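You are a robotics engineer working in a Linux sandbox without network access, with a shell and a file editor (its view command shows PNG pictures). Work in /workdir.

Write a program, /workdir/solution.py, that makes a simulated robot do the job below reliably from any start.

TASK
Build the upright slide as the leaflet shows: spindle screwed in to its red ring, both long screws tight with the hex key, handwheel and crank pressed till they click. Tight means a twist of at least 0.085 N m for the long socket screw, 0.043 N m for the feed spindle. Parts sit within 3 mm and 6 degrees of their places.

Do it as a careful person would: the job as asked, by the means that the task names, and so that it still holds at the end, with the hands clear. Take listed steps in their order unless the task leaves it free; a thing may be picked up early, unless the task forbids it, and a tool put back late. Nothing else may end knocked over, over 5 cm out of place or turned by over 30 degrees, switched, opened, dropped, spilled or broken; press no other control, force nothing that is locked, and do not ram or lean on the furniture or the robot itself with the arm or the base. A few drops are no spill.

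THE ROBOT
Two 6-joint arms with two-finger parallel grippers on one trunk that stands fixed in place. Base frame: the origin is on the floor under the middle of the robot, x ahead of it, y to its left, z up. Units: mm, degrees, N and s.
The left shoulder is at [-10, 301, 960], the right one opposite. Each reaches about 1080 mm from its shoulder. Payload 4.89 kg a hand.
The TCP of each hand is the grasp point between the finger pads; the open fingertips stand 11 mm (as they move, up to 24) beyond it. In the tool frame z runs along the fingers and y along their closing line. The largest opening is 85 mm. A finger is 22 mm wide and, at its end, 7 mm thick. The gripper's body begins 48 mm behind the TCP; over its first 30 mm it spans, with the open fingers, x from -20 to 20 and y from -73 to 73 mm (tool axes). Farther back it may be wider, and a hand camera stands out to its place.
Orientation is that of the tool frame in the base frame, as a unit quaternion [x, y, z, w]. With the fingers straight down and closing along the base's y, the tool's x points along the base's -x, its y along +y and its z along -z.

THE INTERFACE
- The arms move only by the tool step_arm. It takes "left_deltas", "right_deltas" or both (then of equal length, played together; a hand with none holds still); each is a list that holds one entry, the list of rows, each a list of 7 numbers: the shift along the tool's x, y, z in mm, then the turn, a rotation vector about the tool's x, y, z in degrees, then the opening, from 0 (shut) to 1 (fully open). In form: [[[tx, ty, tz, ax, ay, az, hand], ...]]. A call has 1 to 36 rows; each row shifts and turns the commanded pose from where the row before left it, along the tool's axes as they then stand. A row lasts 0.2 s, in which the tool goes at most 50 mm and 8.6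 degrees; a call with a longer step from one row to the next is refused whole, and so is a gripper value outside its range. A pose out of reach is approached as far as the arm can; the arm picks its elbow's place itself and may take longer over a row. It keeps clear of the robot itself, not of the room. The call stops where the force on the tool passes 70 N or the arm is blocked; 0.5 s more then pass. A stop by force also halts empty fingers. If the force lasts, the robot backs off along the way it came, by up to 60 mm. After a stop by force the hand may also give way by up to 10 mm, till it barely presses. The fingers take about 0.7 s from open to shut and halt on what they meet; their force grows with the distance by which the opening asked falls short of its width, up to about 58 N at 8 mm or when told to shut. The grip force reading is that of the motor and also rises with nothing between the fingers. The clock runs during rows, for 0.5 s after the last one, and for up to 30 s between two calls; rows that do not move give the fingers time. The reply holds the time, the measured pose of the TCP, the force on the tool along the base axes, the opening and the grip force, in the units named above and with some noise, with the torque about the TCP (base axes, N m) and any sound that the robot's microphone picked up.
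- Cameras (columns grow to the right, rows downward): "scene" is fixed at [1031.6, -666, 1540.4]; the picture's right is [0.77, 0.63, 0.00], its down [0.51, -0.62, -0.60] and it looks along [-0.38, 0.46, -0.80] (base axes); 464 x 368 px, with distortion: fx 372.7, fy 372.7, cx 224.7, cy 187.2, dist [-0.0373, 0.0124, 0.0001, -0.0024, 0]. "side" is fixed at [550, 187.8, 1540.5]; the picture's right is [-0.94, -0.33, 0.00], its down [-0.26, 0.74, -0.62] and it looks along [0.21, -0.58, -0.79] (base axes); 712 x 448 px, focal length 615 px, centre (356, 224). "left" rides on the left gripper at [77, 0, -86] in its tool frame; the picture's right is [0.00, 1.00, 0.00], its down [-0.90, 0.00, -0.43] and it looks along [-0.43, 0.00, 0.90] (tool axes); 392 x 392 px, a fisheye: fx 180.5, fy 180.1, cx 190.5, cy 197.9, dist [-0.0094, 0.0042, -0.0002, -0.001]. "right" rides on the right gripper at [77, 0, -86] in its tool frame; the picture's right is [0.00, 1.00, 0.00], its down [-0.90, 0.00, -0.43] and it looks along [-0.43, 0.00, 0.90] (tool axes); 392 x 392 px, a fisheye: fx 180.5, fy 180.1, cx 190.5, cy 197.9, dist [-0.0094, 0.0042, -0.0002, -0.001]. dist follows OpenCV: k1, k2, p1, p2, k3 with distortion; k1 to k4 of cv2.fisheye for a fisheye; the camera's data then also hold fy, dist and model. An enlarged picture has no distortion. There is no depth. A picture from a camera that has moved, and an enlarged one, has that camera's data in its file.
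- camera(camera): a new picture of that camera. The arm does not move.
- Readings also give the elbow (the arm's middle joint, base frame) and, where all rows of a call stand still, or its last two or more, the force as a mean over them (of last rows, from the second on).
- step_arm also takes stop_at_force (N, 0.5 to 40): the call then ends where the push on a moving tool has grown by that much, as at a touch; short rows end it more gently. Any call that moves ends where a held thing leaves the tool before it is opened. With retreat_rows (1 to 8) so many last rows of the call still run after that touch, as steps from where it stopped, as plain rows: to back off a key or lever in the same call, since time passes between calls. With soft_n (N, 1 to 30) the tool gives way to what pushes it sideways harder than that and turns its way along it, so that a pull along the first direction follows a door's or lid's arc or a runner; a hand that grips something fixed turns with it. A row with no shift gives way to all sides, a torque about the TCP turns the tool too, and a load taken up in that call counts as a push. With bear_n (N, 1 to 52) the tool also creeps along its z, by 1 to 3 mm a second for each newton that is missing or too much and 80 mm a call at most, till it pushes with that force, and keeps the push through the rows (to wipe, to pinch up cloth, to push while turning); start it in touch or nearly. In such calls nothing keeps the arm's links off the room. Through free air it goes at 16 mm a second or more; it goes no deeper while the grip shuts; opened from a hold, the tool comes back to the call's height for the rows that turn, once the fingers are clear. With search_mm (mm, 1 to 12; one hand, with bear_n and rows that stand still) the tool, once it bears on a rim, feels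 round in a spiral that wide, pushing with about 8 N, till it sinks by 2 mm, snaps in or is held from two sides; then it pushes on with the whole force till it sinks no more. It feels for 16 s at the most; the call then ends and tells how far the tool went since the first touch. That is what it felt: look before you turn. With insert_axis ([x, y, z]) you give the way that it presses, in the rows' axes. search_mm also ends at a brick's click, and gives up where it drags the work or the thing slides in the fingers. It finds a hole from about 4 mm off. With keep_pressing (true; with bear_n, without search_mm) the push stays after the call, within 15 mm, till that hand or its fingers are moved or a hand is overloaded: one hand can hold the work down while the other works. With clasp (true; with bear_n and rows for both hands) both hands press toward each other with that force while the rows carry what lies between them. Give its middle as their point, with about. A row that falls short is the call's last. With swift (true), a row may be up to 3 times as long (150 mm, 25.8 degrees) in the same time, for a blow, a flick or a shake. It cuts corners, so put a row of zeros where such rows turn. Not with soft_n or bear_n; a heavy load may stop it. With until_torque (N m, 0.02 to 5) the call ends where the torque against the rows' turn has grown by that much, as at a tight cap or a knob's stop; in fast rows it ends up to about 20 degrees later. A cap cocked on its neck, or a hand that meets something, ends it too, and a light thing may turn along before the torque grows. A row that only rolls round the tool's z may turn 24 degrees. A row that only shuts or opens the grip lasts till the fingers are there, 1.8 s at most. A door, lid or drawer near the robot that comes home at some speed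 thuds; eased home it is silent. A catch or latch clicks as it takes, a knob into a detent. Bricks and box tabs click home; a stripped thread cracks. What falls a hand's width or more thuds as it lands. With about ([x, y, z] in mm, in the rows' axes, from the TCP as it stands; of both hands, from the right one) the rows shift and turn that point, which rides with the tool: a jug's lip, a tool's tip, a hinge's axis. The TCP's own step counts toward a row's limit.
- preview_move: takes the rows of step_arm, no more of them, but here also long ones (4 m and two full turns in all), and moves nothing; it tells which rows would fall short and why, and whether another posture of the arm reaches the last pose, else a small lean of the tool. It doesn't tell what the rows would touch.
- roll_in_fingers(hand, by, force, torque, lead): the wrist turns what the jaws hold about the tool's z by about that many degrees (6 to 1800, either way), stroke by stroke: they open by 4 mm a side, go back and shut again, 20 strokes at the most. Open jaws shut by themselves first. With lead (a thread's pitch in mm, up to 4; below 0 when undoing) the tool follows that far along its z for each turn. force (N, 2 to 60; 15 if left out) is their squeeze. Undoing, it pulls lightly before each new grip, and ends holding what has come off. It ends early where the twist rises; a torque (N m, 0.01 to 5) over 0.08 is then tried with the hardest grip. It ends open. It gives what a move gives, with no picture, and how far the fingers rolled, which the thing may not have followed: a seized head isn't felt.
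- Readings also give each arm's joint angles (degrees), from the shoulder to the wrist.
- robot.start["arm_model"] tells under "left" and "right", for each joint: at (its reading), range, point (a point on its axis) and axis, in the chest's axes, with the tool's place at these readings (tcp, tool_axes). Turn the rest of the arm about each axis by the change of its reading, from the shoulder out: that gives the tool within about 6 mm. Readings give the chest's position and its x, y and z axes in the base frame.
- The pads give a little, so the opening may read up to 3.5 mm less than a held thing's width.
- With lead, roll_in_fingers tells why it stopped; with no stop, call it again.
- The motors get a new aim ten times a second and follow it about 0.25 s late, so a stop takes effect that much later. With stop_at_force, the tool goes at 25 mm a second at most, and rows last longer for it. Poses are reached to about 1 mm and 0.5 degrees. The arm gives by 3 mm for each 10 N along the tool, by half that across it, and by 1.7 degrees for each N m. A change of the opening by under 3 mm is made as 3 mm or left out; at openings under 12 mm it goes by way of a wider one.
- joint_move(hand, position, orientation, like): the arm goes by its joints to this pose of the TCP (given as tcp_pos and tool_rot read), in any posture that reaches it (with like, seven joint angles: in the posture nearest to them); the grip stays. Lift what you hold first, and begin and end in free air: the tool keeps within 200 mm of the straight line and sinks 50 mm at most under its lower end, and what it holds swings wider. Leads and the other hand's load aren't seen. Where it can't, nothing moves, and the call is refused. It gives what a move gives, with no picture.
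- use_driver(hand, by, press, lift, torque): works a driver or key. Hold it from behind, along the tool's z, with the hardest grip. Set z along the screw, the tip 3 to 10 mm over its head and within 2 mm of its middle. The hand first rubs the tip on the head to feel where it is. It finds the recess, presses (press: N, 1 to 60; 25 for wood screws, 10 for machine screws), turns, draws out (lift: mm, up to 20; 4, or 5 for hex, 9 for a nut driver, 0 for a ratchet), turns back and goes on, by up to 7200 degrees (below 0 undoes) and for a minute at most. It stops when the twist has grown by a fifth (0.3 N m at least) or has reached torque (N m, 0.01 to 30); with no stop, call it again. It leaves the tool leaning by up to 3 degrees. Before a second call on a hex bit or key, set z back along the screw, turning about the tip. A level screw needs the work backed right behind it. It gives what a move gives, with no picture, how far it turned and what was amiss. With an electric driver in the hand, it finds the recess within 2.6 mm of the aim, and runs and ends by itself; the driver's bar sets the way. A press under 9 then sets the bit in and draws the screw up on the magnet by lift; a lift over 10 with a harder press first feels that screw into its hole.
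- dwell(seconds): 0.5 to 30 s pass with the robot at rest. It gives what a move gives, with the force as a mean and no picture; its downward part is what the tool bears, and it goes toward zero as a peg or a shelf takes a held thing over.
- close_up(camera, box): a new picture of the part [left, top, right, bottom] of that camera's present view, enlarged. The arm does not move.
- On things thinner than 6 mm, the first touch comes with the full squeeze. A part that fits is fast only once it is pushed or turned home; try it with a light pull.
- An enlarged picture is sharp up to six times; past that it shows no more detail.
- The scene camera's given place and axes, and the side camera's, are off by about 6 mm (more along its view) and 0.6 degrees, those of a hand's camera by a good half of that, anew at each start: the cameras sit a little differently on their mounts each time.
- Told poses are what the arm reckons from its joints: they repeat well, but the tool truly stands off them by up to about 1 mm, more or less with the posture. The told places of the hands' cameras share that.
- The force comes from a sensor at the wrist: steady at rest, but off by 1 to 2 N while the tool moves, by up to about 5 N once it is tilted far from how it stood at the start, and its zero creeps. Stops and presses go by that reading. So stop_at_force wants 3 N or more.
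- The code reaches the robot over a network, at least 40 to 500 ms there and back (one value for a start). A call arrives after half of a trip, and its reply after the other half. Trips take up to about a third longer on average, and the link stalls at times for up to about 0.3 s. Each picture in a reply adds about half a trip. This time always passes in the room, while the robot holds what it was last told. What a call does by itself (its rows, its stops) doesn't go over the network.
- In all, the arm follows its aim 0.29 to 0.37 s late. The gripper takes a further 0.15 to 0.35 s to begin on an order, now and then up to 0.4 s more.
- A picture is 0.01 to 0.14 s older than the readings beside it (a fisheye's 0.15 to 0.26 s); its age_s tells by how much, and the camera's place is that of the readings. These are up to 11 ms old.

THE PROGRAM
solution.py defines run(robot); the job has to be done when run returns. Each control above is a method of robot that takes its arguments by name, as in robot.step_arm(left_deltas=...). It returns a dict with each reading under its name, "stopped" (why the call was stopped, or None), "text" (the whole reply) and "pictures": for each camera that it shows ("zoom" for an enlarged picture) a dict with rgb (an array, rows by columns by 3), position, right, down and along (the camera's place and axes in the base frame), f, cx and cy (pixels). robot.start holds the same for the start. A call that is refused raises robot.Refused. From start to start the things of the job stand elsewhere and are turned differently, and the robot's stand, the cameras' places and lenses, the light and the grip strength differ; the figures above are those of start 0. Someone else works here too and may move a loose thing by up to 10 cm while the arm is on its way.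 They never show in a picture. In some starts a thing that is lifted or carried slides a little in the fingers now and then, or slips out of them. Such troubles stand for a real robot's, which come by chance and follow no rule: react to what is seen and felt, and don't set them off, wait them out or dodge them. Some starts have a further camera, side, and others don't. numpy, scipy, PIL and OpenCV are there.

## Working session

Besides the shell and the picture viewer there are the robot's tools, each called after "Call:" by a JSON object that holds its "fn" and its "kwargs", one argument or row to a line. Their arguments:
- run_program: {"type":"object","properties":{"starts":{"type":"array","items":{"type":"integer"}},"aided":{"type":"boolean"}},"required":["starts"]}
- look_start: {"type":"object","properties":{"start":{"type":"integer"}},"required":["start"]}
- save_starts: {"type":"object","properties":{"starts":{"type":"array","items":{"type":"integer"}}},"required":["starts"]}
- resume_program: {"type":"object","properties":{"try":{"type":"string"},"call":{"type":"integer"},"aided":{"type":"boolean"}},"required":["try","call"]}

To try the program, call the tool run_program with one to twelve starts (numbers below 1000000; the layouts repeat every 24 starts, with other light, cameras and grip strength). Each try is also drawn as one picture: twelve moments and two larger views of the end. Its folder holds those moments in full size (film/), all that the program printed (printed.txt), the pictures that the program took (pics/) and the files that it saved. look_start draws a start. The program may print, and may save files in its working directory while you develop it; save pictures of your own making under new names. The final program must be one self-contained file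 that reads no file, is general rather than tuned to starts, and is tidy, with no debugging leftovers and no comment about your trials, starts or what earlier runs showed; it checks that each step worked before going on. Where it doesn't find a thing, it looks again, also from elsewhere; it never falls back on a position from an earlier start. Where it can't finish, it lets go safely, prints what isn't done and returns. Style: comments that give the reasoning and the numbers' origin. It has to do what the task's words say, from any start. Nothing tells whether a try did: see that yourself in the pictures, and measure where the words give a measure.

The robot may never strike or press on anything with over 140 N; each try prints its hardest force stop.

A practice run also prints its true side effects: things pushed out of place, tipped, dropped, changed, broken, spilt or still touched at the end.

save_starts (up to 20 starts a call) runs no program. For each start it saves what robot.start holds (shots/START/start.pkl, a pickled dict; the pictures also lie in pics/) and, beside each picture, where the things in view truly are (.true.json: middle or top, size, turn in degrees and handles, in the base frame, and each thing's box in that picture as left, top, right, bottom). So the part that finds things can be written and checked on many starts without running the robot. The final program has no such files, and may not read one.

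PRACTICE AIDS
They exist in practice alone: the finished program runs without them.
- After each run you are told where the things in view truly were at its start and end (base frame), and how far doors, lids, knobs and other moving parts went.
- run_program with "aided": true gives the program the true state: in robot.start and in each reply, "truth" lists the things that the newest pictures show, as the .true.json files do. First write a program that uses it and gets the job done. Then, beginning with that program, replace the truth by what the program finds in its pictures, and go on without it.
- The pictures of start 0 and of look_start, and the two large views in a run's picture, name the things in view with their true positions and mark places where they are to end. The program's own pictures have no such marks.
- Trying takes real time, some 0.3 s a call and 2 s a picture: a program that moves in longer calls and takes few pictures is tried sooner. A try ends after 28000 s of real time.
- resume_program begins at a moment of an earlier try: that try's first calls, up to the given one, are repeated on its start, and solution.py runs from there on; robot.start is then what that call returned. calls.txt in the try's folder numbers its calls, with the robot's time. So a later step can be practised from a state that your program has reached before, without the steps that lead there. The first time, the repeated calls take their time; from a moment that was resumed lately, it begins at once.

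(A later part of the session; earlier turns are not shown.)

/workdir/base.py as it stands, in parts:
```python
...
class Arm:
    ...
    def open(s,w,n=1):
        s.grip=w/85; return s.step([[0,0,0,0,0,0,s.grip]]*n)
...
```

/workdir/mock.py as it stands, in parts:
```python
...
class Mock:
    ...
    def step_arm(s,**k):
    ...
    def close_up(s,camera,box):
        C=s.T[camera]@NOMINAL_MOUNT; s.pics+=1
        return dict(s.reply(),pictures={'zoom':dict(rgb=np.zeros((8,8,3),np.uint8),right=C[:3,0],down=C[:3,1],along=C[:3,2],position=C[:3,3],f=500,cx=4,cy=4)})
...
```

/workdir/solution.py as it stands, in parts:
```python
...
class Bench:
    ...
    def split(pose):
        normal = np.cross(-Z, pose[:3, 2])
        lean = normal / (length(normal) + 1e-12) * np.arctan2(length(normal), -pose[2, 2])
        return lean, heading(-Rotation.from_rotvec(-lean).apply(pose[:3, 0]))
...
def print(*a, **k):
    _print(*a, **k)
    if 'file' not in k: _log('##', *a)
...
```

View /workdir/tmp/a.png

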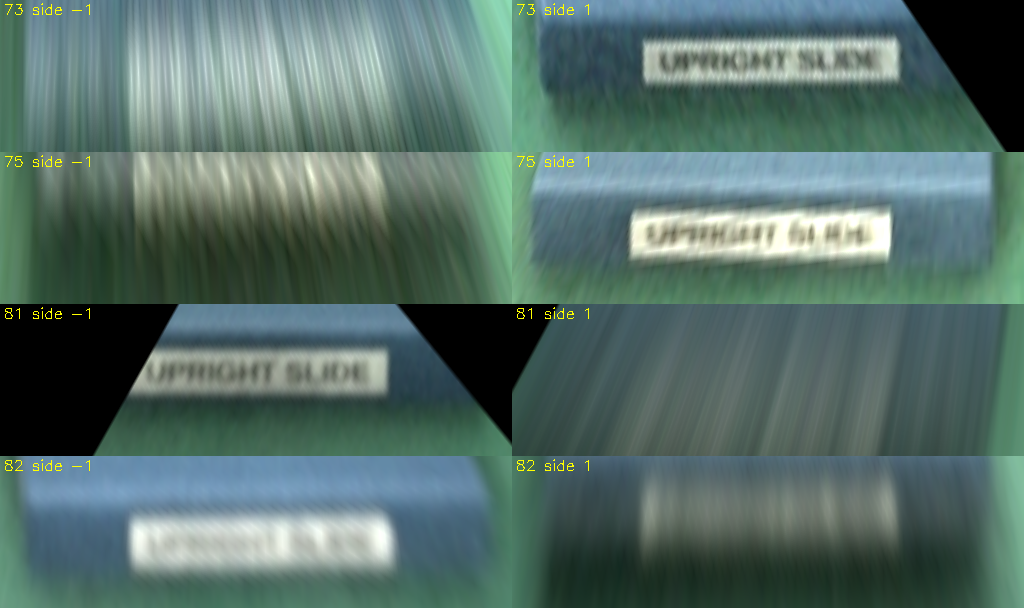

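View /workdir/tmp/leaf.png

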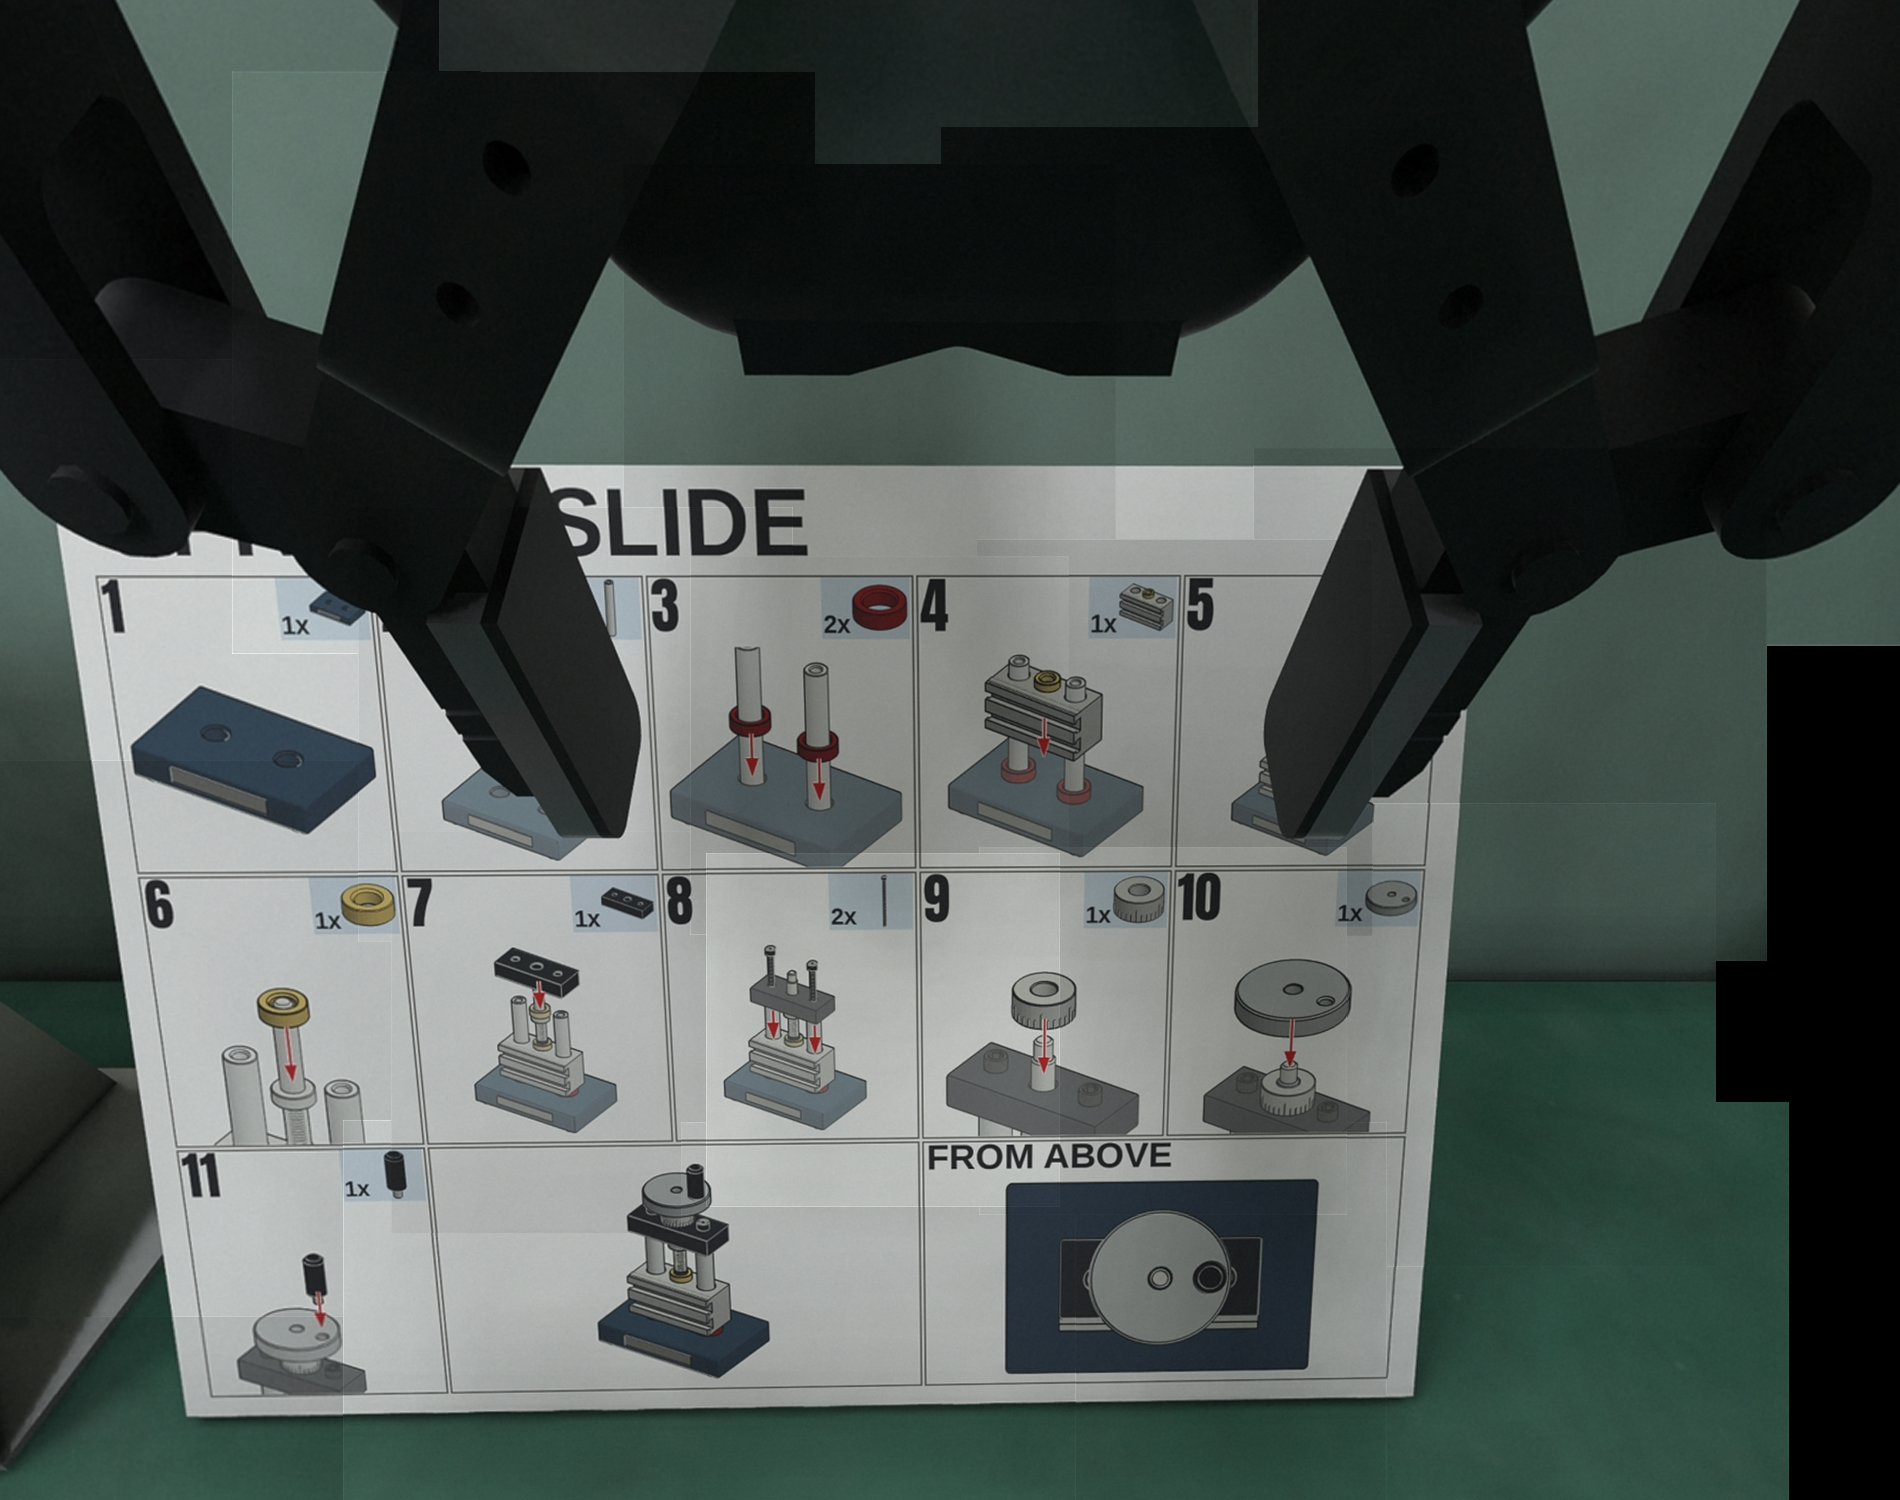

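View /workdir/runs/030_start87/film.png

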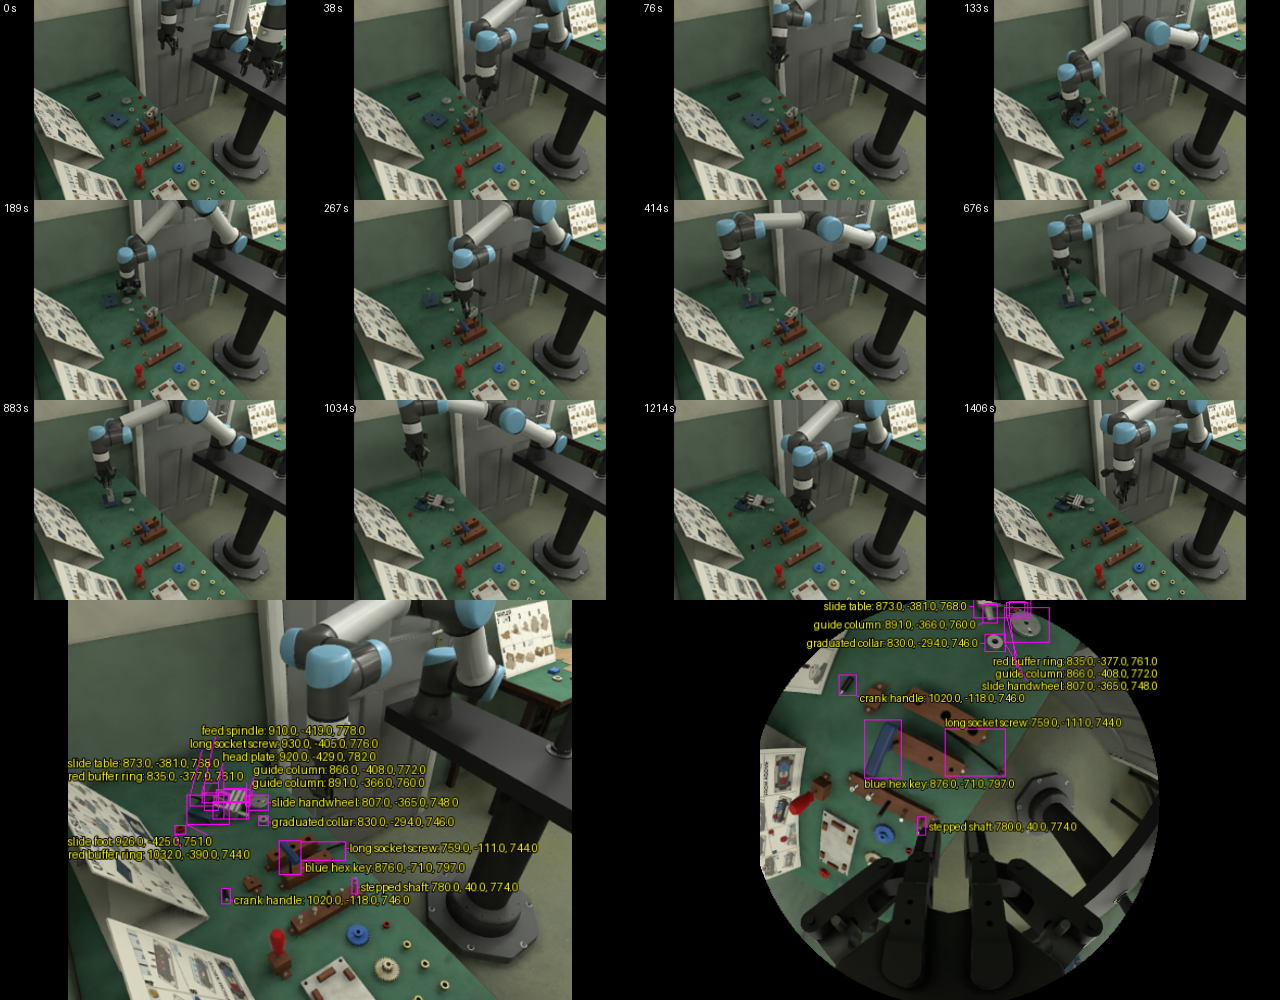

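```bash
cd /workdir; awk '/head plate.*attempt|attempt.*thrust ring/{p=1} p' runs/030_start87/log.txt | grep -v -E "settle|  look " | head -50 | cut -c1-260
```

```text
[ 886.1|347] attempt ('=======', 'fit', [('thrust ring', 0)], True) cpu 18.4
[ 893.1|351] look tilt 0 dist 160 f 618 cpu 0.4
[ 893.1|351]   match55 inspect head plate q0.92 [0.27 0.22 0.6 ] [ 770.24 -429.64  740.34] truth head plate [-0.24  0.64 -0.34] tilt 0
[ 906.8|358]     step_arm {'stop_at_force': 6} [770.1, -429.6, 764.3] F [-0.7, -0.3, -0.1] T [0.03, -0.09, 0.03] w 46.0 
[ 910.1|360] pick ('head plate', '[ 770.24 -429.64  764.42] z[ 0. -0. -1.] yaw -24', 46, 'w', 32.0, 'hold', '[-0.11  0.   24.16] z[-0.  0. -1.] yaw 0') cpu 0.0
[ 915.7|363] look tilt 0 dist 250 f 425 cpu 0.2
[ 915.7|363]   match56 track_foot foot q0.99 [ 0.43  0.84 -0.22] [ 895.71 -431.72  740.34] truth slide foot [-0.71  0.72 -0.34] tilt 0
[ 918.2|365] look tilt 0 dist 140 f 434 cpu 0.2
[ 918.2|365]   match57 aim face q0.88 [-0.1  -0.22] [ 901.   -408.56  852.34] 
[ 918.2|365]   match58 aim face q0.88 [-1.13  0.08] [ 889.2  -455.04  852.34] 
[ 923.2|369]   match59 hold head plate q0.87 [-0.18 -0.05 -0.05  0.24  0.34  0.1 ] [ 894.78 -432.52  905.13] truth head plate [ 0.18 -0.51 -0.13] tilt 0
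[ 923.2|369] measure_hold (True, '[ 0.26 -0.05 24.27] z[-0.01  0.   -1.  ] yaw -0') cpu 0.6
[ 938.8|374]     step_arm {'stop_at_force': 8, 'soft_n': 3} [895.4, -431.6, 872.3] F [-1.1, -0.5, 0.4] T [0.11, -0.17, 0.03] w 32.0 stopped in row 31 (right hand): the force on the tool changed by as mu
[ 938.8|374] lower_onto ('miss', array([ 0.15,  0.02, -0.3 ])) cpu 0.7
[ 942.0|376] attempt ('=======', 'fit', [('head plate', 0)], True) cpu 2.2
[ 946.2|378] look tilt 0 dist 160 f 823 cpu 0.2
[ 946.2|378]   match60 inspect screw q0.92 [0.04 2.06] [781.59 -72.23 744.35] truth long socket screw [ 0.19  0.28 -0.31] tilt 2
[ 956.0|382]     step_arm {'stop_at_force': 6} [786.7, -72.1, 881.9] F [-0.4, -0.5, 0.1] T [0.07, -0.05, 0.01] w 23.6 
[ 960.1|384] pick ('screw', '[786.51 -72.33 881.41] z[-0.04  0.   -1.  ] yaw 30', 24, 'w', 10.0, 'hold', '[  0.79   0.   137.75] z[-0. -0. -1.] yaw -60') cpu 0.0
[ 966.0|388] look tilt 0 dist 250 f 435 cpu 0.2
[ 966.0|388]   match61 track_foot foot q0.97 [-0.36 -0.69  0.21] [ 895.03 -431.52  740.34] truth slide foot [-0.03  0.52 -0.34] tilt 0
[ 968.5|390] look tilt 0 dist 140 f 823 cpu 0.2
[ 968.5|390]   match62 aim face q0.90 [ 0.4  -0.66] [ 900.96 -408.82  864.34] 
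[ 968.5|391]   match63 hold screw q0.94 [ 0.37  0.4  -2.16  0.56  3.29] [ 959.15 -349.81  773.56] truth long socket screw [-0.18  0.38 -1.51] tilt 2
[ 968.5|391] measure_hold (True, '[ -3.2   -0.37 140.97] z[ 0.03  0.   -1.  ] yaw -60') cpu 0.5
[ 974.0|394]   match64 seat screw q0.91 [0.03] [ 900.72 -409.32  882.69] truth long socket screw [ 0.17  0.08 -0.68] tilt 1
[ 974.0|394] measure_hold (True, '[ -3.2   -0.37 141.  ] z[ 0.03  0.   -1.  ] yaw -60') cpu 0.2
[ 990.5|399]     step_arm {'stop_at_force': 8, 'soft_n': 3} [904.1, -405.8, 950.3] F [-0.5, -0.7, -0.6] T [0.04, -0.05, 0.01] w 10.0 
[ 998.7|400]     step_arm {'stop_at_force': 8, 'soft_n': 3} [904.7, -405.4, 893.9] F [-1.3, -1.3, 1.3] T [0.03, -0.03, 0.02] w 10.0 
[1000.3|401]     step_arm {'stop_at_force': 8, 'soft_n': 3} [905.1, -404.9, 893.8] F [-0.9, -1.0, 1.5] T [-0.02, -0.13, 0.02] w 10.0 stopped in row 5 (right hand): the force on the tool changed by as muc
[1000.3|401] lower_onto ('miss', array([2.72, 2.17, 0.45])) cpu 0.9
[1001.6|402]     step_arm {} [911.1, -407.7, 911.2] F [1.0, -1.3, 1.0] T [0.14, -0.03, 0.0] w 21.2 stopped in row 1 (right hand): the force on the tool passed its limit  stops so far: 1, the hardest at 147 N
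[1003.1|403]     step_arm {} [910.1, -406.9, 938.5] F [-0.5, -0.9, -0.3] T [0.11, -0.06, 0.0] w 19.6  heard: thud stops so far: 1, the hardest at 147 N
[1003.1|403] attempt ('=======', 'fit', [('screw', -24.0)], True) cpu 2.0
[1007.1|405] look tilt 0 dist 159 f 827 cpu 0.2
[1007.1|405]   match65 inspect screw q0.90 [-0.    2.06] [817.58 -72.26 744.35] truth long socket screw [ 0.18  0.26 -0.31] tilt 2
[1018.2|410]     step_arm {'stop_at_force': 6} [822.3, -72.5, 880.9] F [-0.6, -1.0, 0.2] T [0.12, -0.07, 0.02] w 23.6  stops so far: 1, the hardest at 147 N
[1022.1|412] pick ('screw', '[822.53 -72.25 881.41] z[-0.04 -0.   -1.  ] yaw 80', 24, 'w', 6.4, 'hold', '[ -0.39   0.   136.83] z[ 0. -0. -1.] yaw -10') cpu 0.0
[1029.9|416] look tilt 0 dist 249 f 437 cpu 0.3
[1029.9|416]   match66 track_foot foot q0.30 [ 0.85 -1.19  2.33] [ 893.83 -429.18  740.34] 
[1038.5|420] look tilt 0 dist 320 f 309 cpu 0.5
[1041.6|422] look tilt 8 dist 320 f 91 cpu 0.2
[1047.8|424] look tilt 8 dist 320 f 411 cpu 0.3
[1051.4|426] look tilt 0 dist 320 f 314 cpu 0.2
[1054.1|428] look tilt 0 dist 320 f 316 cpu 0.2
[1056.8|430] look tilt 0 dist 320 f 316 cpu 0.2
[1059.7|432] look tilt 0 dist 320 f 316 cpu 0.2
[1062.4|434] look tilt 0 dist 319 f 314 cpu 0.2
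[1065.1|436] look tilt 0 dist 320 f 316 cpu 0.2
[1078.8|441] look tilt 0 dist 320 f 313 cpu 0.5
```

```bash
cd /workdir; grep -A3 "974.0|394\] measure_hold" runs/030_start87/log.txt | cut -c1-200; sed -n '394,404p' runs/030_start87/calls.txt; for r in 73 75 81 82 84; do grep -B6 "attempt.*'screw'" runs/030_start$r/log.txt | grep -E "miss" | cut -c1-120;  grep -E "hold screw|seat screw" runs/030_start$r/log.txt | cut -c1-200; done
cat > x4.py <<'EOF'
import numpy as np, cv2, pickle
from scipy.spatial.transform import Rotation
def show(r,tag):
    print(tag,r['time'],r['right_tcp_pos'],Rotation.from_quat(r['right_tool_rot']).as_matrix()[:,2].round(3),r['right_ft_force'],r['right_torque'],r['right_gripper_width'],r.get('stopped'))
    for t in r.get('truth',[]):
        if 'centre' in t and abs(t['centre'][0]-895)<60 and abs(t['centre'][1]+430)<60: print('   ',t['name'],t['centre'],t['yaw'],t['tilt'])
def run(robot):
    show(robot.start,'start')
    r=robot.close_up(camera='right',box=[130,120,260,250]); show(r,'zoom')
    r=robot.camera(camera='scene'); d=r['pictures']['scene']; show(r,'scene')
    p=np.array([897,-425,830])-d['position']; z=p@d['along']; u=d['cx']+d['f']*(p@d['right'])/z; v=d['cy']+d['f']*(p@d['down'])/z
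    box=[int(u-45),int(v-45),int(u+45),int(v+45)]
    robot.close_up(camera='scene',box=box)
    r=robot.step_arm(right_deltas=[[[0,0,0,0,0,0,19/85]]*2]); show(r,'open')
    r=robot.close_up(camera='scene',box=box); show(r,'after')
EOF
cp x4.py solution.py
```

```text
[ 974.0|394] measure_hold (True, '[ -3.2   -0.37 141.  ] z[ 0.03  0.   -1.  ] yaw -60') cpu 0.2
[ 982.4|398]   settle [  0.28   0.63 -15.35] 0.34 [-0.12 -0.37 -0.95] 0.34 [ 0.18  0.33 -0.45] 0.34 [ 0.18  0.33 -0.15] 0.34 [-0.62 -0.47  0.05] 0.34
[ 990.5|399]     step_arm {'stop_at_force': 8, 'soft_n': 3} [904.1, -405.8, 950.3] F [-0.5, -0.7, -0.6] T [0.04, -0.05, 0.01] w 10.0 
[ 998.7|400]     step_arm {'stop_at_force': 8, 'soft_n': 3} [904.7, -405.4, 893.9] F [-1.3, -1.3, 1.3] T [0.03, -0.03, 0.02] w 10.0 
394 974.3 s close_up
395 976.5 s step_arm
396 978.5 s step_arm
397 980.5 s step_arm
398 982.4 s step_arm
399 990.5 s step_arm
400 998.7 s step_arm
401 1000.3 s step_arm
402 1001.6 s step_arm
403 1003.1 s step_arm
404 1007.1 s step_arm
[ 742.1|314] lower_onto ('miss', array([-0.54, -1.34, -0.38])) cpu 0.8
[ 794.2|340] lower_onto ('miss', array([-0.19, -0.67, -0.53])) cpu 0.7
[ 714.4|305]   match49 hold screw q0.90 [-0.49 -0.11 -0.18 -0.17 -0.03] [ 932.49 -296.96  783.49] truth long socket screw [-1.14  0.49 -1.48] tilt 1
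[ 720.1|309]   match50 seat screw q0.89 [0.04] [ 861.35 -266.18  885.03] truth long socket screw [-0.33  0.61 -2.03] tilt 0
[ 770.0|333]   match54 hold screw q0.90 [-0.29  0.03 -0.37 -0.01  0.  ] [ 948.38 -353.84  783.54] truth long socket screw [-0.9   0.98 -1.54] tilt 0
[ 774.5|336]   match55 seat screw q0.88 [0.06] [ 887.67 -306.16  883.29] truth long socket screw [-0.63  0.83 -1.29] tilt 0
[ 799.8|348] lower_onto ('miss', array([-0.67,  1.15, -0.43])) cpu 0.9
[ 858.5|376] lower_onto ('miss', array([ 0.6 , -0.78, -0.2 ])) cpu 0.9
[ 769.5|337]   match52 hold screw q0.94 [ 0.69  0.27 -0.14 -0.2  -0.04] [ 871.58 -213.41  778.17] truth long socket screw [-0.12 -0.72 -2.17] tilt 0
[ 775.1|341]   match53 seat screw q0.91 [0.01] [ 830.7  -283.    883.84] truth long socket screw [ 0.26 -0.58 -1.85] tilt 0
[ 829.8|366]   match57 hold screw q0.90 [ 0.28  0.44 -0.09 -0.25 -0.05] [ 868.29 -403.09  777.78] truth long socket screw [ 0.51  0.07 -1.78] tilt 0
[ 835.5|370]   match58 seat screw q0.87 [-1.6] [ 828.   -332.45  884.88] truth long socket screw [ 0.94  0.22 -1.88] tilt 0
[ 793.3|346] lower_onto ('miss', array([ 0.24,  0.59, -0.45])) cpu 0.8
[ 843.5|371] lower_onto ('miss', array([-0.13, -0.07, -0.44])) cpu 0.8
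[ 765.1|336]   match52 hold screw q0.93 [-0.11 -0.32 -0.4  -0.28 -0.05] [ 937.15 -398.46  811.24] truth long socket screw [-0.05  0.47 -1.24] tilt 0
[ 770.2|340]   match53 seat screw q0.90 [0.01] [ 894.12 -332.22  884.53] truth long socket screw [-0.12  1.15 -1.53] tilt 0
[ 818.4|363]   match57 hold screw q0.91 [ 0.14 -0.47 -0.35 -0.18 -0.03] [ 943.6  -445.58  780.33] truth long socket screw [ 0.5   0.45 -1.33] tilt 0
[ 822.4|366]   match58 seat screw q0.90 [-0.01] [ 898.6  -378.81  883.73] truth long socket screw [ 0.37  0.81 -1.73] tilt 0
[ 691.7|303] lower_onto ('miss', array([-1.41, -0.59, -0.67])) cpu 0.9
[ 753.6|333] lower_onto ('miss', array([-0.  , -0.27, -0.76])) cpu 0.9
[ 667.0|295]   match46 hold screw q0.93 [-0.43 -0.43 -0.41  0.08  0.02] [775.99 405.69 807.62] truth long socket screw [ 0.55  1.72 -0.62] tilt 1
[ 672.2|299]   match47 seat screw q0.88 [-0.02] [706.2  433.1  883.03] truth long socket screw [-0.06  1.5  -1.03] tilt 0
[ 723.5|322]   match51 hold screw q0.94 [ 0.05 -0.65 -0.44 -0.35 -0.06] [795.49 350.4  776.99] truth long socket screw [-0.19  1.12  0.02] tilt 0
[ 728.9|326]   match52 seat screw q0.91 [-0.07] [731.01 394.12 883.05] truth long socket screw [ 0.03  0.95 -1.05] tilt 0
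[1108.0|465] lower_onto ('miss', array([-0.92,  1.13, -0.55])) cpu 1.0
[1192.7|506] lower_onto ('miss', array([ 0.42,  0.47, -0.15])) cpu 0.9
[1078.9|456]   match66 hold screw q0.94 [ 0.25 -0.27 -0.39 -0.31 -0.05] [ 830.3  -298.49  782.02] truth long socket screw [ 0.09 -0.45 -1.02] tilt 0
[1085.8|460]   match67 seat screw q0.87 [0.01] [ 772.43 -347.14  882.8 ] truth long socket screw [-0.31  0.25 -0.8 ] tilt 0
[1162.6|496]   match72 hold screw q0.91 [-0.06 -0.09 -0.24 -0.01  0.02] [ 892.53 -372.49  802.81] truth long socket screw [-0.42 -0.59 -0.81] tilt 0
[1168.8|500]   match73 seat screw q0.88 [0.01] [ 817.68 -359.32  882.8 ] truth long socket screw [-0.64  0.24 -0.8 ] tilt 0
```

Call:
{"fn": "resume_program", "kwargs": {
  "try": "030_start87",
  "call": 401,
  "aided": true
}}

```text
start 87: the program crashed; ended at 1001 s after 1 calls; force stops 0; side effects: slide tie a is still touched; picture: runs/031_start87/film.png
truly, at the start (base frame, mm): slide foot middle [934.0, -276.0, 751.0], turned -73.0 degrees; guide column middle [785.0, -140.0, 794.0], turned -90.0 degrees; red buffer ring middle [735.0, -368.0, 744.0], turned 96.0 degrees; guide column middle [830.0, -140.0, 794.0], turned -90.0 degrees; red buffer ring middle [754.0, -280.0, 744.0], turned -72.0 degrees; slide table middle [763.0, -198.0, 761.0], turned 24.0 degrees; thrust ring middle [914.0, -14.0, 743.0], turned -57.0 degrees; head plate middle [960.0, -523.0, 748.0], turned 5.0 degrees; graduated collar middle [830.0, -294.0, 746.0], turned -38.0 degrees; long socket screw middle [784.0, -72.0, 806.0], turned -90.0 degrees; long socket screw middle [820.0, -72.0, 806.0], turned -90.0 degrees; feed spindle middle [875.0, -140.0, 786.0], turned -90.0 degrees; slide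 handwheel middle [819.0, -378.0, 748.0], turned 137.0 degrees; crank handle middle [1020.0, -118.0, 746.0], turned -12.0 degrees; stepped shaft middle [780.0, 40.0, 774.0], turned -90.0 degrees; flanged bush middle [770.0, 200.0, 747.0], turned -90.0 degrees
truly, at the end (base frame, mm): slide foot middle [895.0, -431.0, 751.0], turned -103.0 degrees; guide column middle [902.0, -407.0, 802.0], turned 23.0 degrees; red buffer ring middle [889.0, -455.0, 766.0], turned 83.0 degrees; guide column middle [890.0, -454.0, 802.0], turned -86.0 degrees; red buffer ring middle [902.0, -408.0, 766.0], turned -3.0 degrees; slide table middle [892.0, -430.0, 791.0], turned -104.0 degrees; thrust ring middle [896.0, -430.0, 848.0], turned 23.0 degrees; head plate middle [897.0, -430.0, 856.0], turned 74.0 degrees; graduated collar middle [830.0, -294.0, 746.0], turned -38.0 degrees; long socket screw middle [902.0, -407.0, 814.0], turned -74.0 degrees; long socket screw middle [820.0, -72.0, 806.0], turned -90.0 degrees; feed spindle middle [896.0, -430.0, 844.0], turned -29.0 degrees; slide handwheel middle [819.0, -378.0, 748.0], turned 137.0 degrees; crank handle middle [1020.0, -118.0, 746.0], turned -12.0 degrees; leaflet middle [1189.0, -284.0, 873.0], turned -84.0 degrees; blue hex key middle [876.0, -71.0, 797.0], turned -90.0 degrees
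start 1000.3 [905.1, -404.7, 893.6] [-0.028 -0.027 -0.999] [-0.9, -1.0, 1.5] [-0.02, -0.13, 0.02] 10.0 stopped in row 5 (right hand): the force on the tool changed by as much as was asked; the commanded pose now lies on the row's line, as far along as the tool got
    slide foot [895.0, -431.0, 751.0] -103.0 0
    guide column [902.0, -407.0, 802.0] 23.0 1
    red buffer ring [889.0, -455.0, 766.0] 83.0 0
    guide column [890.0, -454.0, 802.0] -86.0 1
    red buffer ring [902.0, -408.0, 766.0] -3.0 1
    slide table [892.0, -430.0, 791.0] -104.0 1
    thrust ring [896.0, -430.0, 848.0] 23.0 1
    head plate [897.0, -430.0, 856.0] 74.0 1
    long socket screw [903.0, -407.0, 814.0] -74.0 2
    feed spindle [897.0, -430.0, 844.0] -29.0 1
Traceback (most recent call last):
  File "solution.py", line 9, in run
    r=robot.close_up(camera='right',box=[130,120,260,250]); show(r,'zoom')
                                                            ~~~~^^^^^^^^^^
  File "solution.py", line 4, in show
    print(tag,r['time'],r['right_tcp_pos'],Rotation.from_quat(r['right_tool_rot']).as_matrix()[:,2].round(3),r['right_ft_force'],r['right_torque'],r['right_gripper_width'],r.get('stopped'))
              ~^^^^^^^^
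KeyError: 'time'
```

```bash
cd /workdir; cat > x4.py <<'EOF'
import numpy as np, cv2, pickle
from scipy.spatial.transform import Rotation
def show(r,tag,tr=True):
    if 'right_tcp_pos' in r: print(tag,r['right_tcp_pos'],Rotation.from_quat(r['right_tool_rot']).as_matrix()[:,2].round(3),r['right_ft_force'],r['right_torque'],r['right_gripper_width'],(r.get('stopped') or '')[:30])
    if tr: print('   ',*[f"{t['name'].split()[-1]} {t['centre']} {t['tilt']};" for t in r.get('truth',[]) if 'centre' in t and abs(t['centre'][0]-895)<60 and abs(t['centre'][1]+430)<60 and t['name'].split()[-1] in('foot','plate','screw')])
def down(robot,r,d,n,**k):
    R=Rotation.from_quat(r['right_tool_rot']).as_matrix(); v=(R.T@[0,0,-d]).tolist()
    return robot.step_arm(right_deltas=[[[*v,0,0,0,0]]*n],**k)
def run(robot):
    r=robot.start; show(r,'start')
    for i in range(8):
        r=down(robot,r,1.6,10,stop_at_force=8,soft_n=3); show(r,i,False)
        if i%2: show(robot.camera(camera='scene'),'')
        if r['stopped']: break
EOF
cp x4.py solution.py
```

```text
(no output)
```

Call:
{"fn": "resume_program", "kwargs": {
  "try": "030_start87",
  "call": 398,
  "aided": true
}}

```text
start 87: the program ran to its end; ended at 1007 s after 12 calls; force stops 0; side effects: slide tie a is still touched; picture: runs/032_start87/film.png
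truly, at the start (base frame, mm): slide foot middle [934.0, -276.0, 751.0], turned -73.0 degrees; guide column middle [785.0, -140.0, 794.0], turned -90.0 degrees; red buffer ring middle [735.0, -368.0, 744.0], turned 96.0 degrees; guide column middle [830.0, -140.0, 794.0], turned -90.0 degrees; red buffer ring middle [754.0, -280.0, 744.0], turned -72.0 degrees; slide table middle [763.0, -198.0, 761.0], turned 24.0 degrees; thrust ring middle [914.0, -14.0, 743.0], turned -57.0 degrees; head plate middle [960.0, -523.0, 748.0], turned 5.0 degrees; graduated collar middle [830.0, -294.0, 746.0], turned -38.0 degrees; long socket screw middle [784.0, -72.0, 806.0], turned -90.0 degrees; long socket screw middle [820.0, -72.0, 806.0], turned -90.0 degrees; feed spindle middle [875.0, -140.0, 786.0], turned -90.0 degrees; slide handwheel middle [819.0, -378.0, 748.0], turned 137.0 degrees; crank handle middle [1020.0, -118.0, 746.0], turned -12.0 degrees; stepped shaft middle [780.0, 40.0, 774.0], turned -90.0 degrees; flanged bush middle [770.0, 200.0, 747.0], turned -90.0 degrees
truly, at the end (base frame, mm): slide foot middle [895.0, -431.0, 751.0], turned -103.0 degrees; guide column middle [902.0, -407.0, 802.0], turned 23.0 degrees; red buffer ring middle [889.0, -455.0, 766.0], turned 83.0 degrees; guide column middle [890.0, -454.0, 802.0], turned -87.0 degrees; red buffer ring middle [902.0, -408.0, 766.0], turned -3.0 degrees; slide table middle [892.0, -430.0, 791.0], turned -104.0 degrees; thrust ring middle [896.0, -430.0, 848.0], turned 23.0 degrees; head plate middle [897.0, -430.0, 856.0], turned 74.0 degrees; graduated collar middle [830.0, -294.0, 746.0], turned -38.0 degrees; long socket screw middle [902.0, -407.0, 814.0], turned -74.0 degrees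; long socket screw middle [820.0, -72.0, 806.0], turned -90.0 degrees; feed spindle middle [896.0, -430.0, 844.0], turned -29.0 degrees; slide handwheel middle [819.0, -378.0, 748.0], turned 137.0 degrees; crank handle middle [1020.0, -118.0, 746.0], turned -12.0 degrees; leaflet middle [1189.0, -284.0, 873.0], turned -84.0 degrees; blue hex key middle [876.0, -71.0, 797.0], turned -90.0 degrees
start [902.9, -406.5, 1008.3] [-0.028 -0.027 -0.999] [-0.1, -0.9, 0.3] [0.11, 0.0, 0.01] 10.0 
    foot [895.0, -431.0, 751.0] 0; plate [895.0, -432.0, 856.0] 0; screw [902.0, -408.0, 928.0] 1;
0 [903.2, -406.7, 992.6] [-0.028 -0.027 -0.999] [0.0, -0.9, -0.9] [0.11, 0.01, 0.03] 10.0 
1 [903.2, -406.8, 975.9] [-0.028 -0.027 -0.999] [-0.7, -0.8, -0.3] [0.1, -0.09, 0.02] 10.0 
    foot [895.0, -431.0, 751.0] 0; plate [895.0, -432.0, 856.0] 0; screw [902.0, -408.0, 896.0] 1;
2 [903.5, -406.4, 959.9] [-0.028 -0.027 -0.999] [0.1, -0.9, -1.3] [0.1, 0.04, 0.02] 10.0 
3 [903.7, -406.2, 944.1] [-0.028 -0.027 -0.999] [-0.6, -1.0, 0.2] [0.12, -0.07, 0.01] 10.0 
    foot [895.0, -431.0, 751.0] 0; plate [896.0, -431.0, 856.0] 0; screw [902.0, -407.0, 864.0] 1;
4 [904.1, -405.8, 927.7] [-0.028 -0.027 -0.999] [-0.5, -1.1, -0.3] [0.1, -0.02, 0.02] 10.0 
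5 [904.7, -405.2, 912.1] [-0.029 -0.028 -0.999] [-0.5, -1.4, 0.4] [0.02, 0.02, 0.03] 10.0 
    foot [895.0, -431.0, 751.0] 0; plate [896.0, -431.0, 856.0] 0; screw [902.0, -407.0, 832.0] 2;
6 [905.1, -405.0, 895.9] [-0.029 -0.028 -0.999] [-0.9, -2.0, 0.5] [0.07, -0.01, 0.02] 10.0 
7 [905.0, -405.1, 893.7] [-0.026 -0.024 -0.999] [0.4, -2.1, 1.5] [0.16, 0.02, 0.02] 10.0 stopped in row 6 (right hand):
    foot [895.0, -431.0, 751.0] 0; plate [897.0, -430.0, 856.0] 1; screw [902.0, -407.0, 814.0] 2;
```

```bash
cd /workdir; python3 - <<'EOF'
s=open('x4.py').read(); s=s[:s.index('def run')]+'''def run(robot):
    r=robot.start; show(r,'start')
    for i in range(2):
        r=robot.dwell(seconds=1); show(r,'dwell',False)
    r=robot.step_arm(right_deltas=[[[0,0,0,0,0,0,19/85]]*2]); show(r,'open',False); print(r['text'].split(chr(10))[-1])
    show(robot.camera(camera='scene'),'')
'''
open('solution.py','w').write(s)
EOF
```

```text
(no output)
```

Call:
{"fn": "resume_program", "kwargs": {
  "try": "030_start87",
  "call": 401,
  "aided": true
}}

```text
start 87: the program ran to its end; ended at 1006 s after 4 calls; force stops 0; side effects: none; picture: runs/033_start87/film.png
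truly, at the start (base frame, mm): slide foot middle [934.0, -276.0, 751.0], turned -73.0 degrees; guide column middle [785.0, -140.0, 794.0], turned -90.0 degrees; red buffer ring middle [735.0, -368.0, 744.0], turned 96.0 degrees; guide column middle [830.0, -140.0, 794.0], turned -90.0 degrees; red buffer ring middle [754.0, -280.0, 744.0], turned -72.0 degrees; slide table middle [763.0, -198.0, 761.0], turned 24.0 degrees; thrust ring middle [914.0, -14.0, 743.0], turned -57.0 degrees; head plate middle [960.0, -523.0, 748.0], turned 5.0 degrees; graduated collar middle [830.0, -294.0, 746.0], turned -38.0 degrees; long socket screw middle [784.0, -72.0, 806.0], turned -90.0 degrees; long socket screw middle [820.0, -72.0, 806.0], turned -90.0 degrees; feed spindle middle [875.0, -140.0, 786.0], turned -90.0 degrees; slide handwheel middle [819.0, -378.0, 748.0], turned 137.0 degrees; crank handle middle [1020.0, -118.0, 746.0], turned -12.0 degrees; stepped shaft middle [780.0, 40.0, 774.0], turned -90.0 degrees; flanged bush middle [770.0, 200.0, 747.0], turned -90.0 degrees
truly, at the end (base frame, mm): slide foot middle [895.0, -431.0, 751.0], turned -103.0 degrees; guide column middle [901.0, -408.0, 802.0], turned 23.0 degrees; slide table middle [892.0, -430.0, 791.0], turned -104.0 degrees; head plate middle [895.0, -431.0, 856.0], turned 75.0 degrees; graduated collar middle [830.0, -294.0, 746.0], turned -38.0 degrees; long socket screw middle [901.0, -408.0, 814.0], turned -74.0 degrees; long socket screw middle [820.0, -72.0, 806.0], turned -90.0 degrees; feed spindle middle [896.0, -431.0, 844.0], turned -29.0 degrees; slide handwheel middle [819.0, -378.0, 748.0], turned 137.0 degrees; crank handle middle [1020.0, -118.0, 746.0], turned -12.0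 degrees; leaflet middle [1189.0, -284.0, 873.0], turned -84.0 degrees; blue hex key middle [876.0, -71.0, 797.0], turned -90.0 degrees
start [905.1, -404.7, 893.6] [-0.028 -0.027 -0.999] [-0.9, -1.0, 1.5] [-0.02, -0.13, 0.02] 10.0 stopped in row 5 (right hand):
    foot [895.0, -431.0, 751.0] 0; plate [897.0, -430.0, 856.0] 1; screw [903.0, -407.0, 814.0] 2;
dwell [905.1, -404.7, 893.6] [-0.028 -0.027 -0.999] [-1.1, -0.9, 0.3] [-0.03, -0.09, 0.02] 10.0 
dwell [905.1, -404.7, 893.6] [-0.028 -0.027 -0.999] [-1.1, -0.9, 0.3] [-0.03, -0.08, 0.02] 10.0 
open [905.1, -404.7, 893.6] [-0.028 -0.027 -0.999] [0.1, 0.4, 0.1] [-0.06, 0.02, 0.02] 18.4 
chest axes: [[1.0, 0.0, 0.0], [0.0, 1.0, 0.0], [0.0, 0.0, 1.0]]
    foot [895.0, -431.0, 751.0] 0; plate [895.0, -431.0, 856.0] 0; screw [901.0, -408.0, 814.0] 0;
```

```bash
cd /workdir; python3 - <<'EOF'
s=open('x4.py').read(); s=s[:s.index('def run')]+'''def run(robot):
    r=robot.step_arm(right_deltas=[[[0,0,0,0,0,0,19/85]]*2]); show(r,'open',False); print(r['text'].split(chr(10))[-1])
    show(robot.camera(camera='scene'),'')
'''
open('solution.py','w').write(s)
EOF
```

```text
(no output)
```

Call:
{"fn": "resume_program", "kwargs": {
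  "try": "030_start87",
  "call": 401,
  "aided": true
}}

```text
start 87: the program ran to its end; ended at 1002 s after 2 calls; force stops 1, the hardest at 147 N; side effects: none; picture: runs/034_start87/film.png
truly, at the start (base frame, mm): slide foot middle [934.0, -276.0, 751.0], turned -73.0 degrees; guide column middle [785.0, -140.0, 794.0], turned -90.0 degrees; red buffer ring middle [735.0, -368.0, 744.0], turned 96.0 degrees; guide column middle [830.0, -140.0, 794.0], turned -90.0 degrees; red buffer ring middle [754.0, -280.0, 744.0], turned -72.0 degrees; slide table middle [763.0, -198.0, 761.0], turned 24.0 degrees; thrust ring middle [914.0, -14.0, 743.0], turned -57.0 degrees; head plate middle [960.0, -523.0, 748.0], turned 5.0 degrees; graduated collar middle [830.0, -294.0, 746.0], turned -38.0 degrees; long socket screw middle [784.0, -72.0, 806.0], turned -90.0 degrees; long socket screw middle [820.0, -72.0, 806.0], turned -90.0 degrees; feed spindle middle [875.0, -140.0, 786.0], turned -90.0 degrees; slide handwheel middle [819.0, -378.0, 748.0], turned 137.0 degrees; crank handle middle [1020.0, -118.0, 746.0], turned -12.0 degrees; stepped shaft middle [780.0, 40.0, 774.0], turned -90.0 degrees; flanged bush middle [770.0, 200.0, 747.0], turned -90.0 degrees
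truly, at the end (base frame, mm): slide foot middle [926.0, -425.0, 751.0], turned -150.0 degrees; guide column middle [872.0, -366.0, 773.0], turned 77.0 degrees; guide column middle [859.0, -414.0, 777.0], turned -85.0 degrees; red buffer ring middle [1032.0, -390.0, 744.0], turned 114.0 degrees; slide table middle [857.0, -386.0, 773.0], turned -117.0 degrees; head plate middle [908.0, -414.0, 808.0], turned 66.0 degrees; graduated collar middle [830.0, -294.0, 746.0], turned -38.0 degrees; long socket screw middle [915.0, -390.0, 806.0], turned -69.0 degrees; long socket screw middle [820.0, -72.0, 806.0], turned -90.0 degrees; feed spindle middle [897.0, -408.0, 800.0], turned 38.0 degrees; slide handwheel middle [809.0, -367.0, 748.0], turned 140.0 degrees; crank handle middle [1020.0, -118.0, 746.0], turned -12.0 degrees; leaflet middle [1189.0, -284.0, 873.0], turned -84.0 degrees; blue hex key middle [876.0, -71.0, 797.0], turned -90.0 degrees
open [910.8, -407.7, 911.4] [ 0.01  -0.033 -0.999] [1.0, -1.3, 1.0] [0.14, -0.03, 0.0] 21.2 stopped in row 1 (right hand):
stopped in row 1 (right hand): the force on the tool passed its limit at 147 N (the readings are from after the stop); the commanded pose is now the measured one
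    foot [926.0, -425.0, 751.0] 0; plate [889.0, -411.0, 835.0] 35; screw [891.0, -388.0, 843.0] 34;
```

```bash
cd /workdir; python3 - <<'EOF'
s=open('x4.py').read(); s=s[:s.index('def run')]+'''def run(robot):
    r=robot.step_arm(right_deltas=[[[0,0,0,0,0,0,0]]*1]); show(r,'still',False)
    r=robot.step_arm(right_deltas=[[[0,0,0,0,0,0,19/85]]*2]); show(r,'open',False); print(r['text'].split(chr(10))[-1])
    show(robot.camera(camera='scene'),'')
'''
open('solution.py','w').write(s)
EOF
```

```text
(no output)
```

Call:
{"fn": "resume_program", "kwargs": {
  "try": "030_start87",
  "call": 401,
  "aided": true
}}

```text
start 87: the program ran to its end; ended at 1004 s after 3 calls; force stops 0; side effects: none; picture: runs/035_start87/film.png
truly, at the start (base frame, mm): slide foot middle [934.0, -276.0, 751.0], turned -73.0 degrees; guide column middle [785.0, -140.0, 794.0], turned -90.0 degrees; red buffer ring middle [735.0, -368.0, 744.0], turned 96.0 degrees; guide column middle [830.0, -140.0, 794.0], turned -90.0 degrees; red buffer ring middle [754.0, -280.0, 744.0], turned -72.0 degrees; slide table middle [763.0, -198.0, 761.0], turned 24.0 degrees; thrust ring middle [914.0, -14.0, 743.0], turned -57.0 degrees; head plate middle [960.0, -523.0, 748.0], turned 5.0 degrees; graduated collar middle [830.0, -294.0, 746.0], turned -38.0 degrees; long socket screw middle [784.0, -72.0, 806.0], turned -90.0 degrees; long socket screw middle [820.0, -72.0, 806.0], turned -90.0 degrees; feed spindle middle [875.0, -140.0, 786.0], turned -90.0 degrees; slide handwheel middle [819.0, -378.0, 748.0], turned 137.0 degrees; crank handle middle [1020.0, -118.0, 746.0], turned -12.0 degrees; stepped shaft middle [780.0, 40.0, 774.0], turned -90.0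 degrees; flanged bush middle [770.0, 200.0, 747.0], turned -90.0 degrees
truly, at the end (base frame, mm): slide foot middle [895.0, -431.0, 751.0], turned -103.0 degrees; guide column middle [901.0, -408.0, 802.0], turned 23.0 degrees; slide table middle [892.0, -430.0, 791.0], turned -104.0 degrees; head plate middle [895.0, -431.0, 856.0], turned 75.0 degrees; graduated collar middle [830.0, -294.0, 746.0], turned -38.0 degrees; long socket screw middle [901.0, -408.0, 814.0], turned -74.0 degrees; long socket screw middle [820.0, -72.0, 806.0], turned -90.0 degrees; feed spindle middle [896.0, -431.0, 844.0], turned -29.0 degrees; slide handwheel middle [819.0, -378.0, 748.0], turned 137.0 degrees; crank handle middle [1020.0, -118.0, 746.0], turned -12.0 degrees; leaflet middle [1189.0, -284.0, 873.0], turned -84.0 degrees; blue hex key middle [876.0, -71.0, 797.0], turned -90.0 degrees
still [905.1, -404.7, 893.6] [-0.028 -0.027 -0.999] [-1.2, -0.7, 0.3] [-0.05, -0.09, 0.02] 10.0 
open [905.1, -404.7, 893.6] [-0.028 -0.027 -0.999] [-0.3, -0.3, 0.1] [0.04, -0.04, 0.02] 18.4 
chest axes: [[1.0, 0.0, 0.0], [0.0, 1.0, 0.0], [0.0, 0.0, 1.0]]
    foot [895.0, -431.0, 751.0] 0; plate [895.0, -431.0, 856.0] 0; screw [901.0, -408.0, 814.0] 0;
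```

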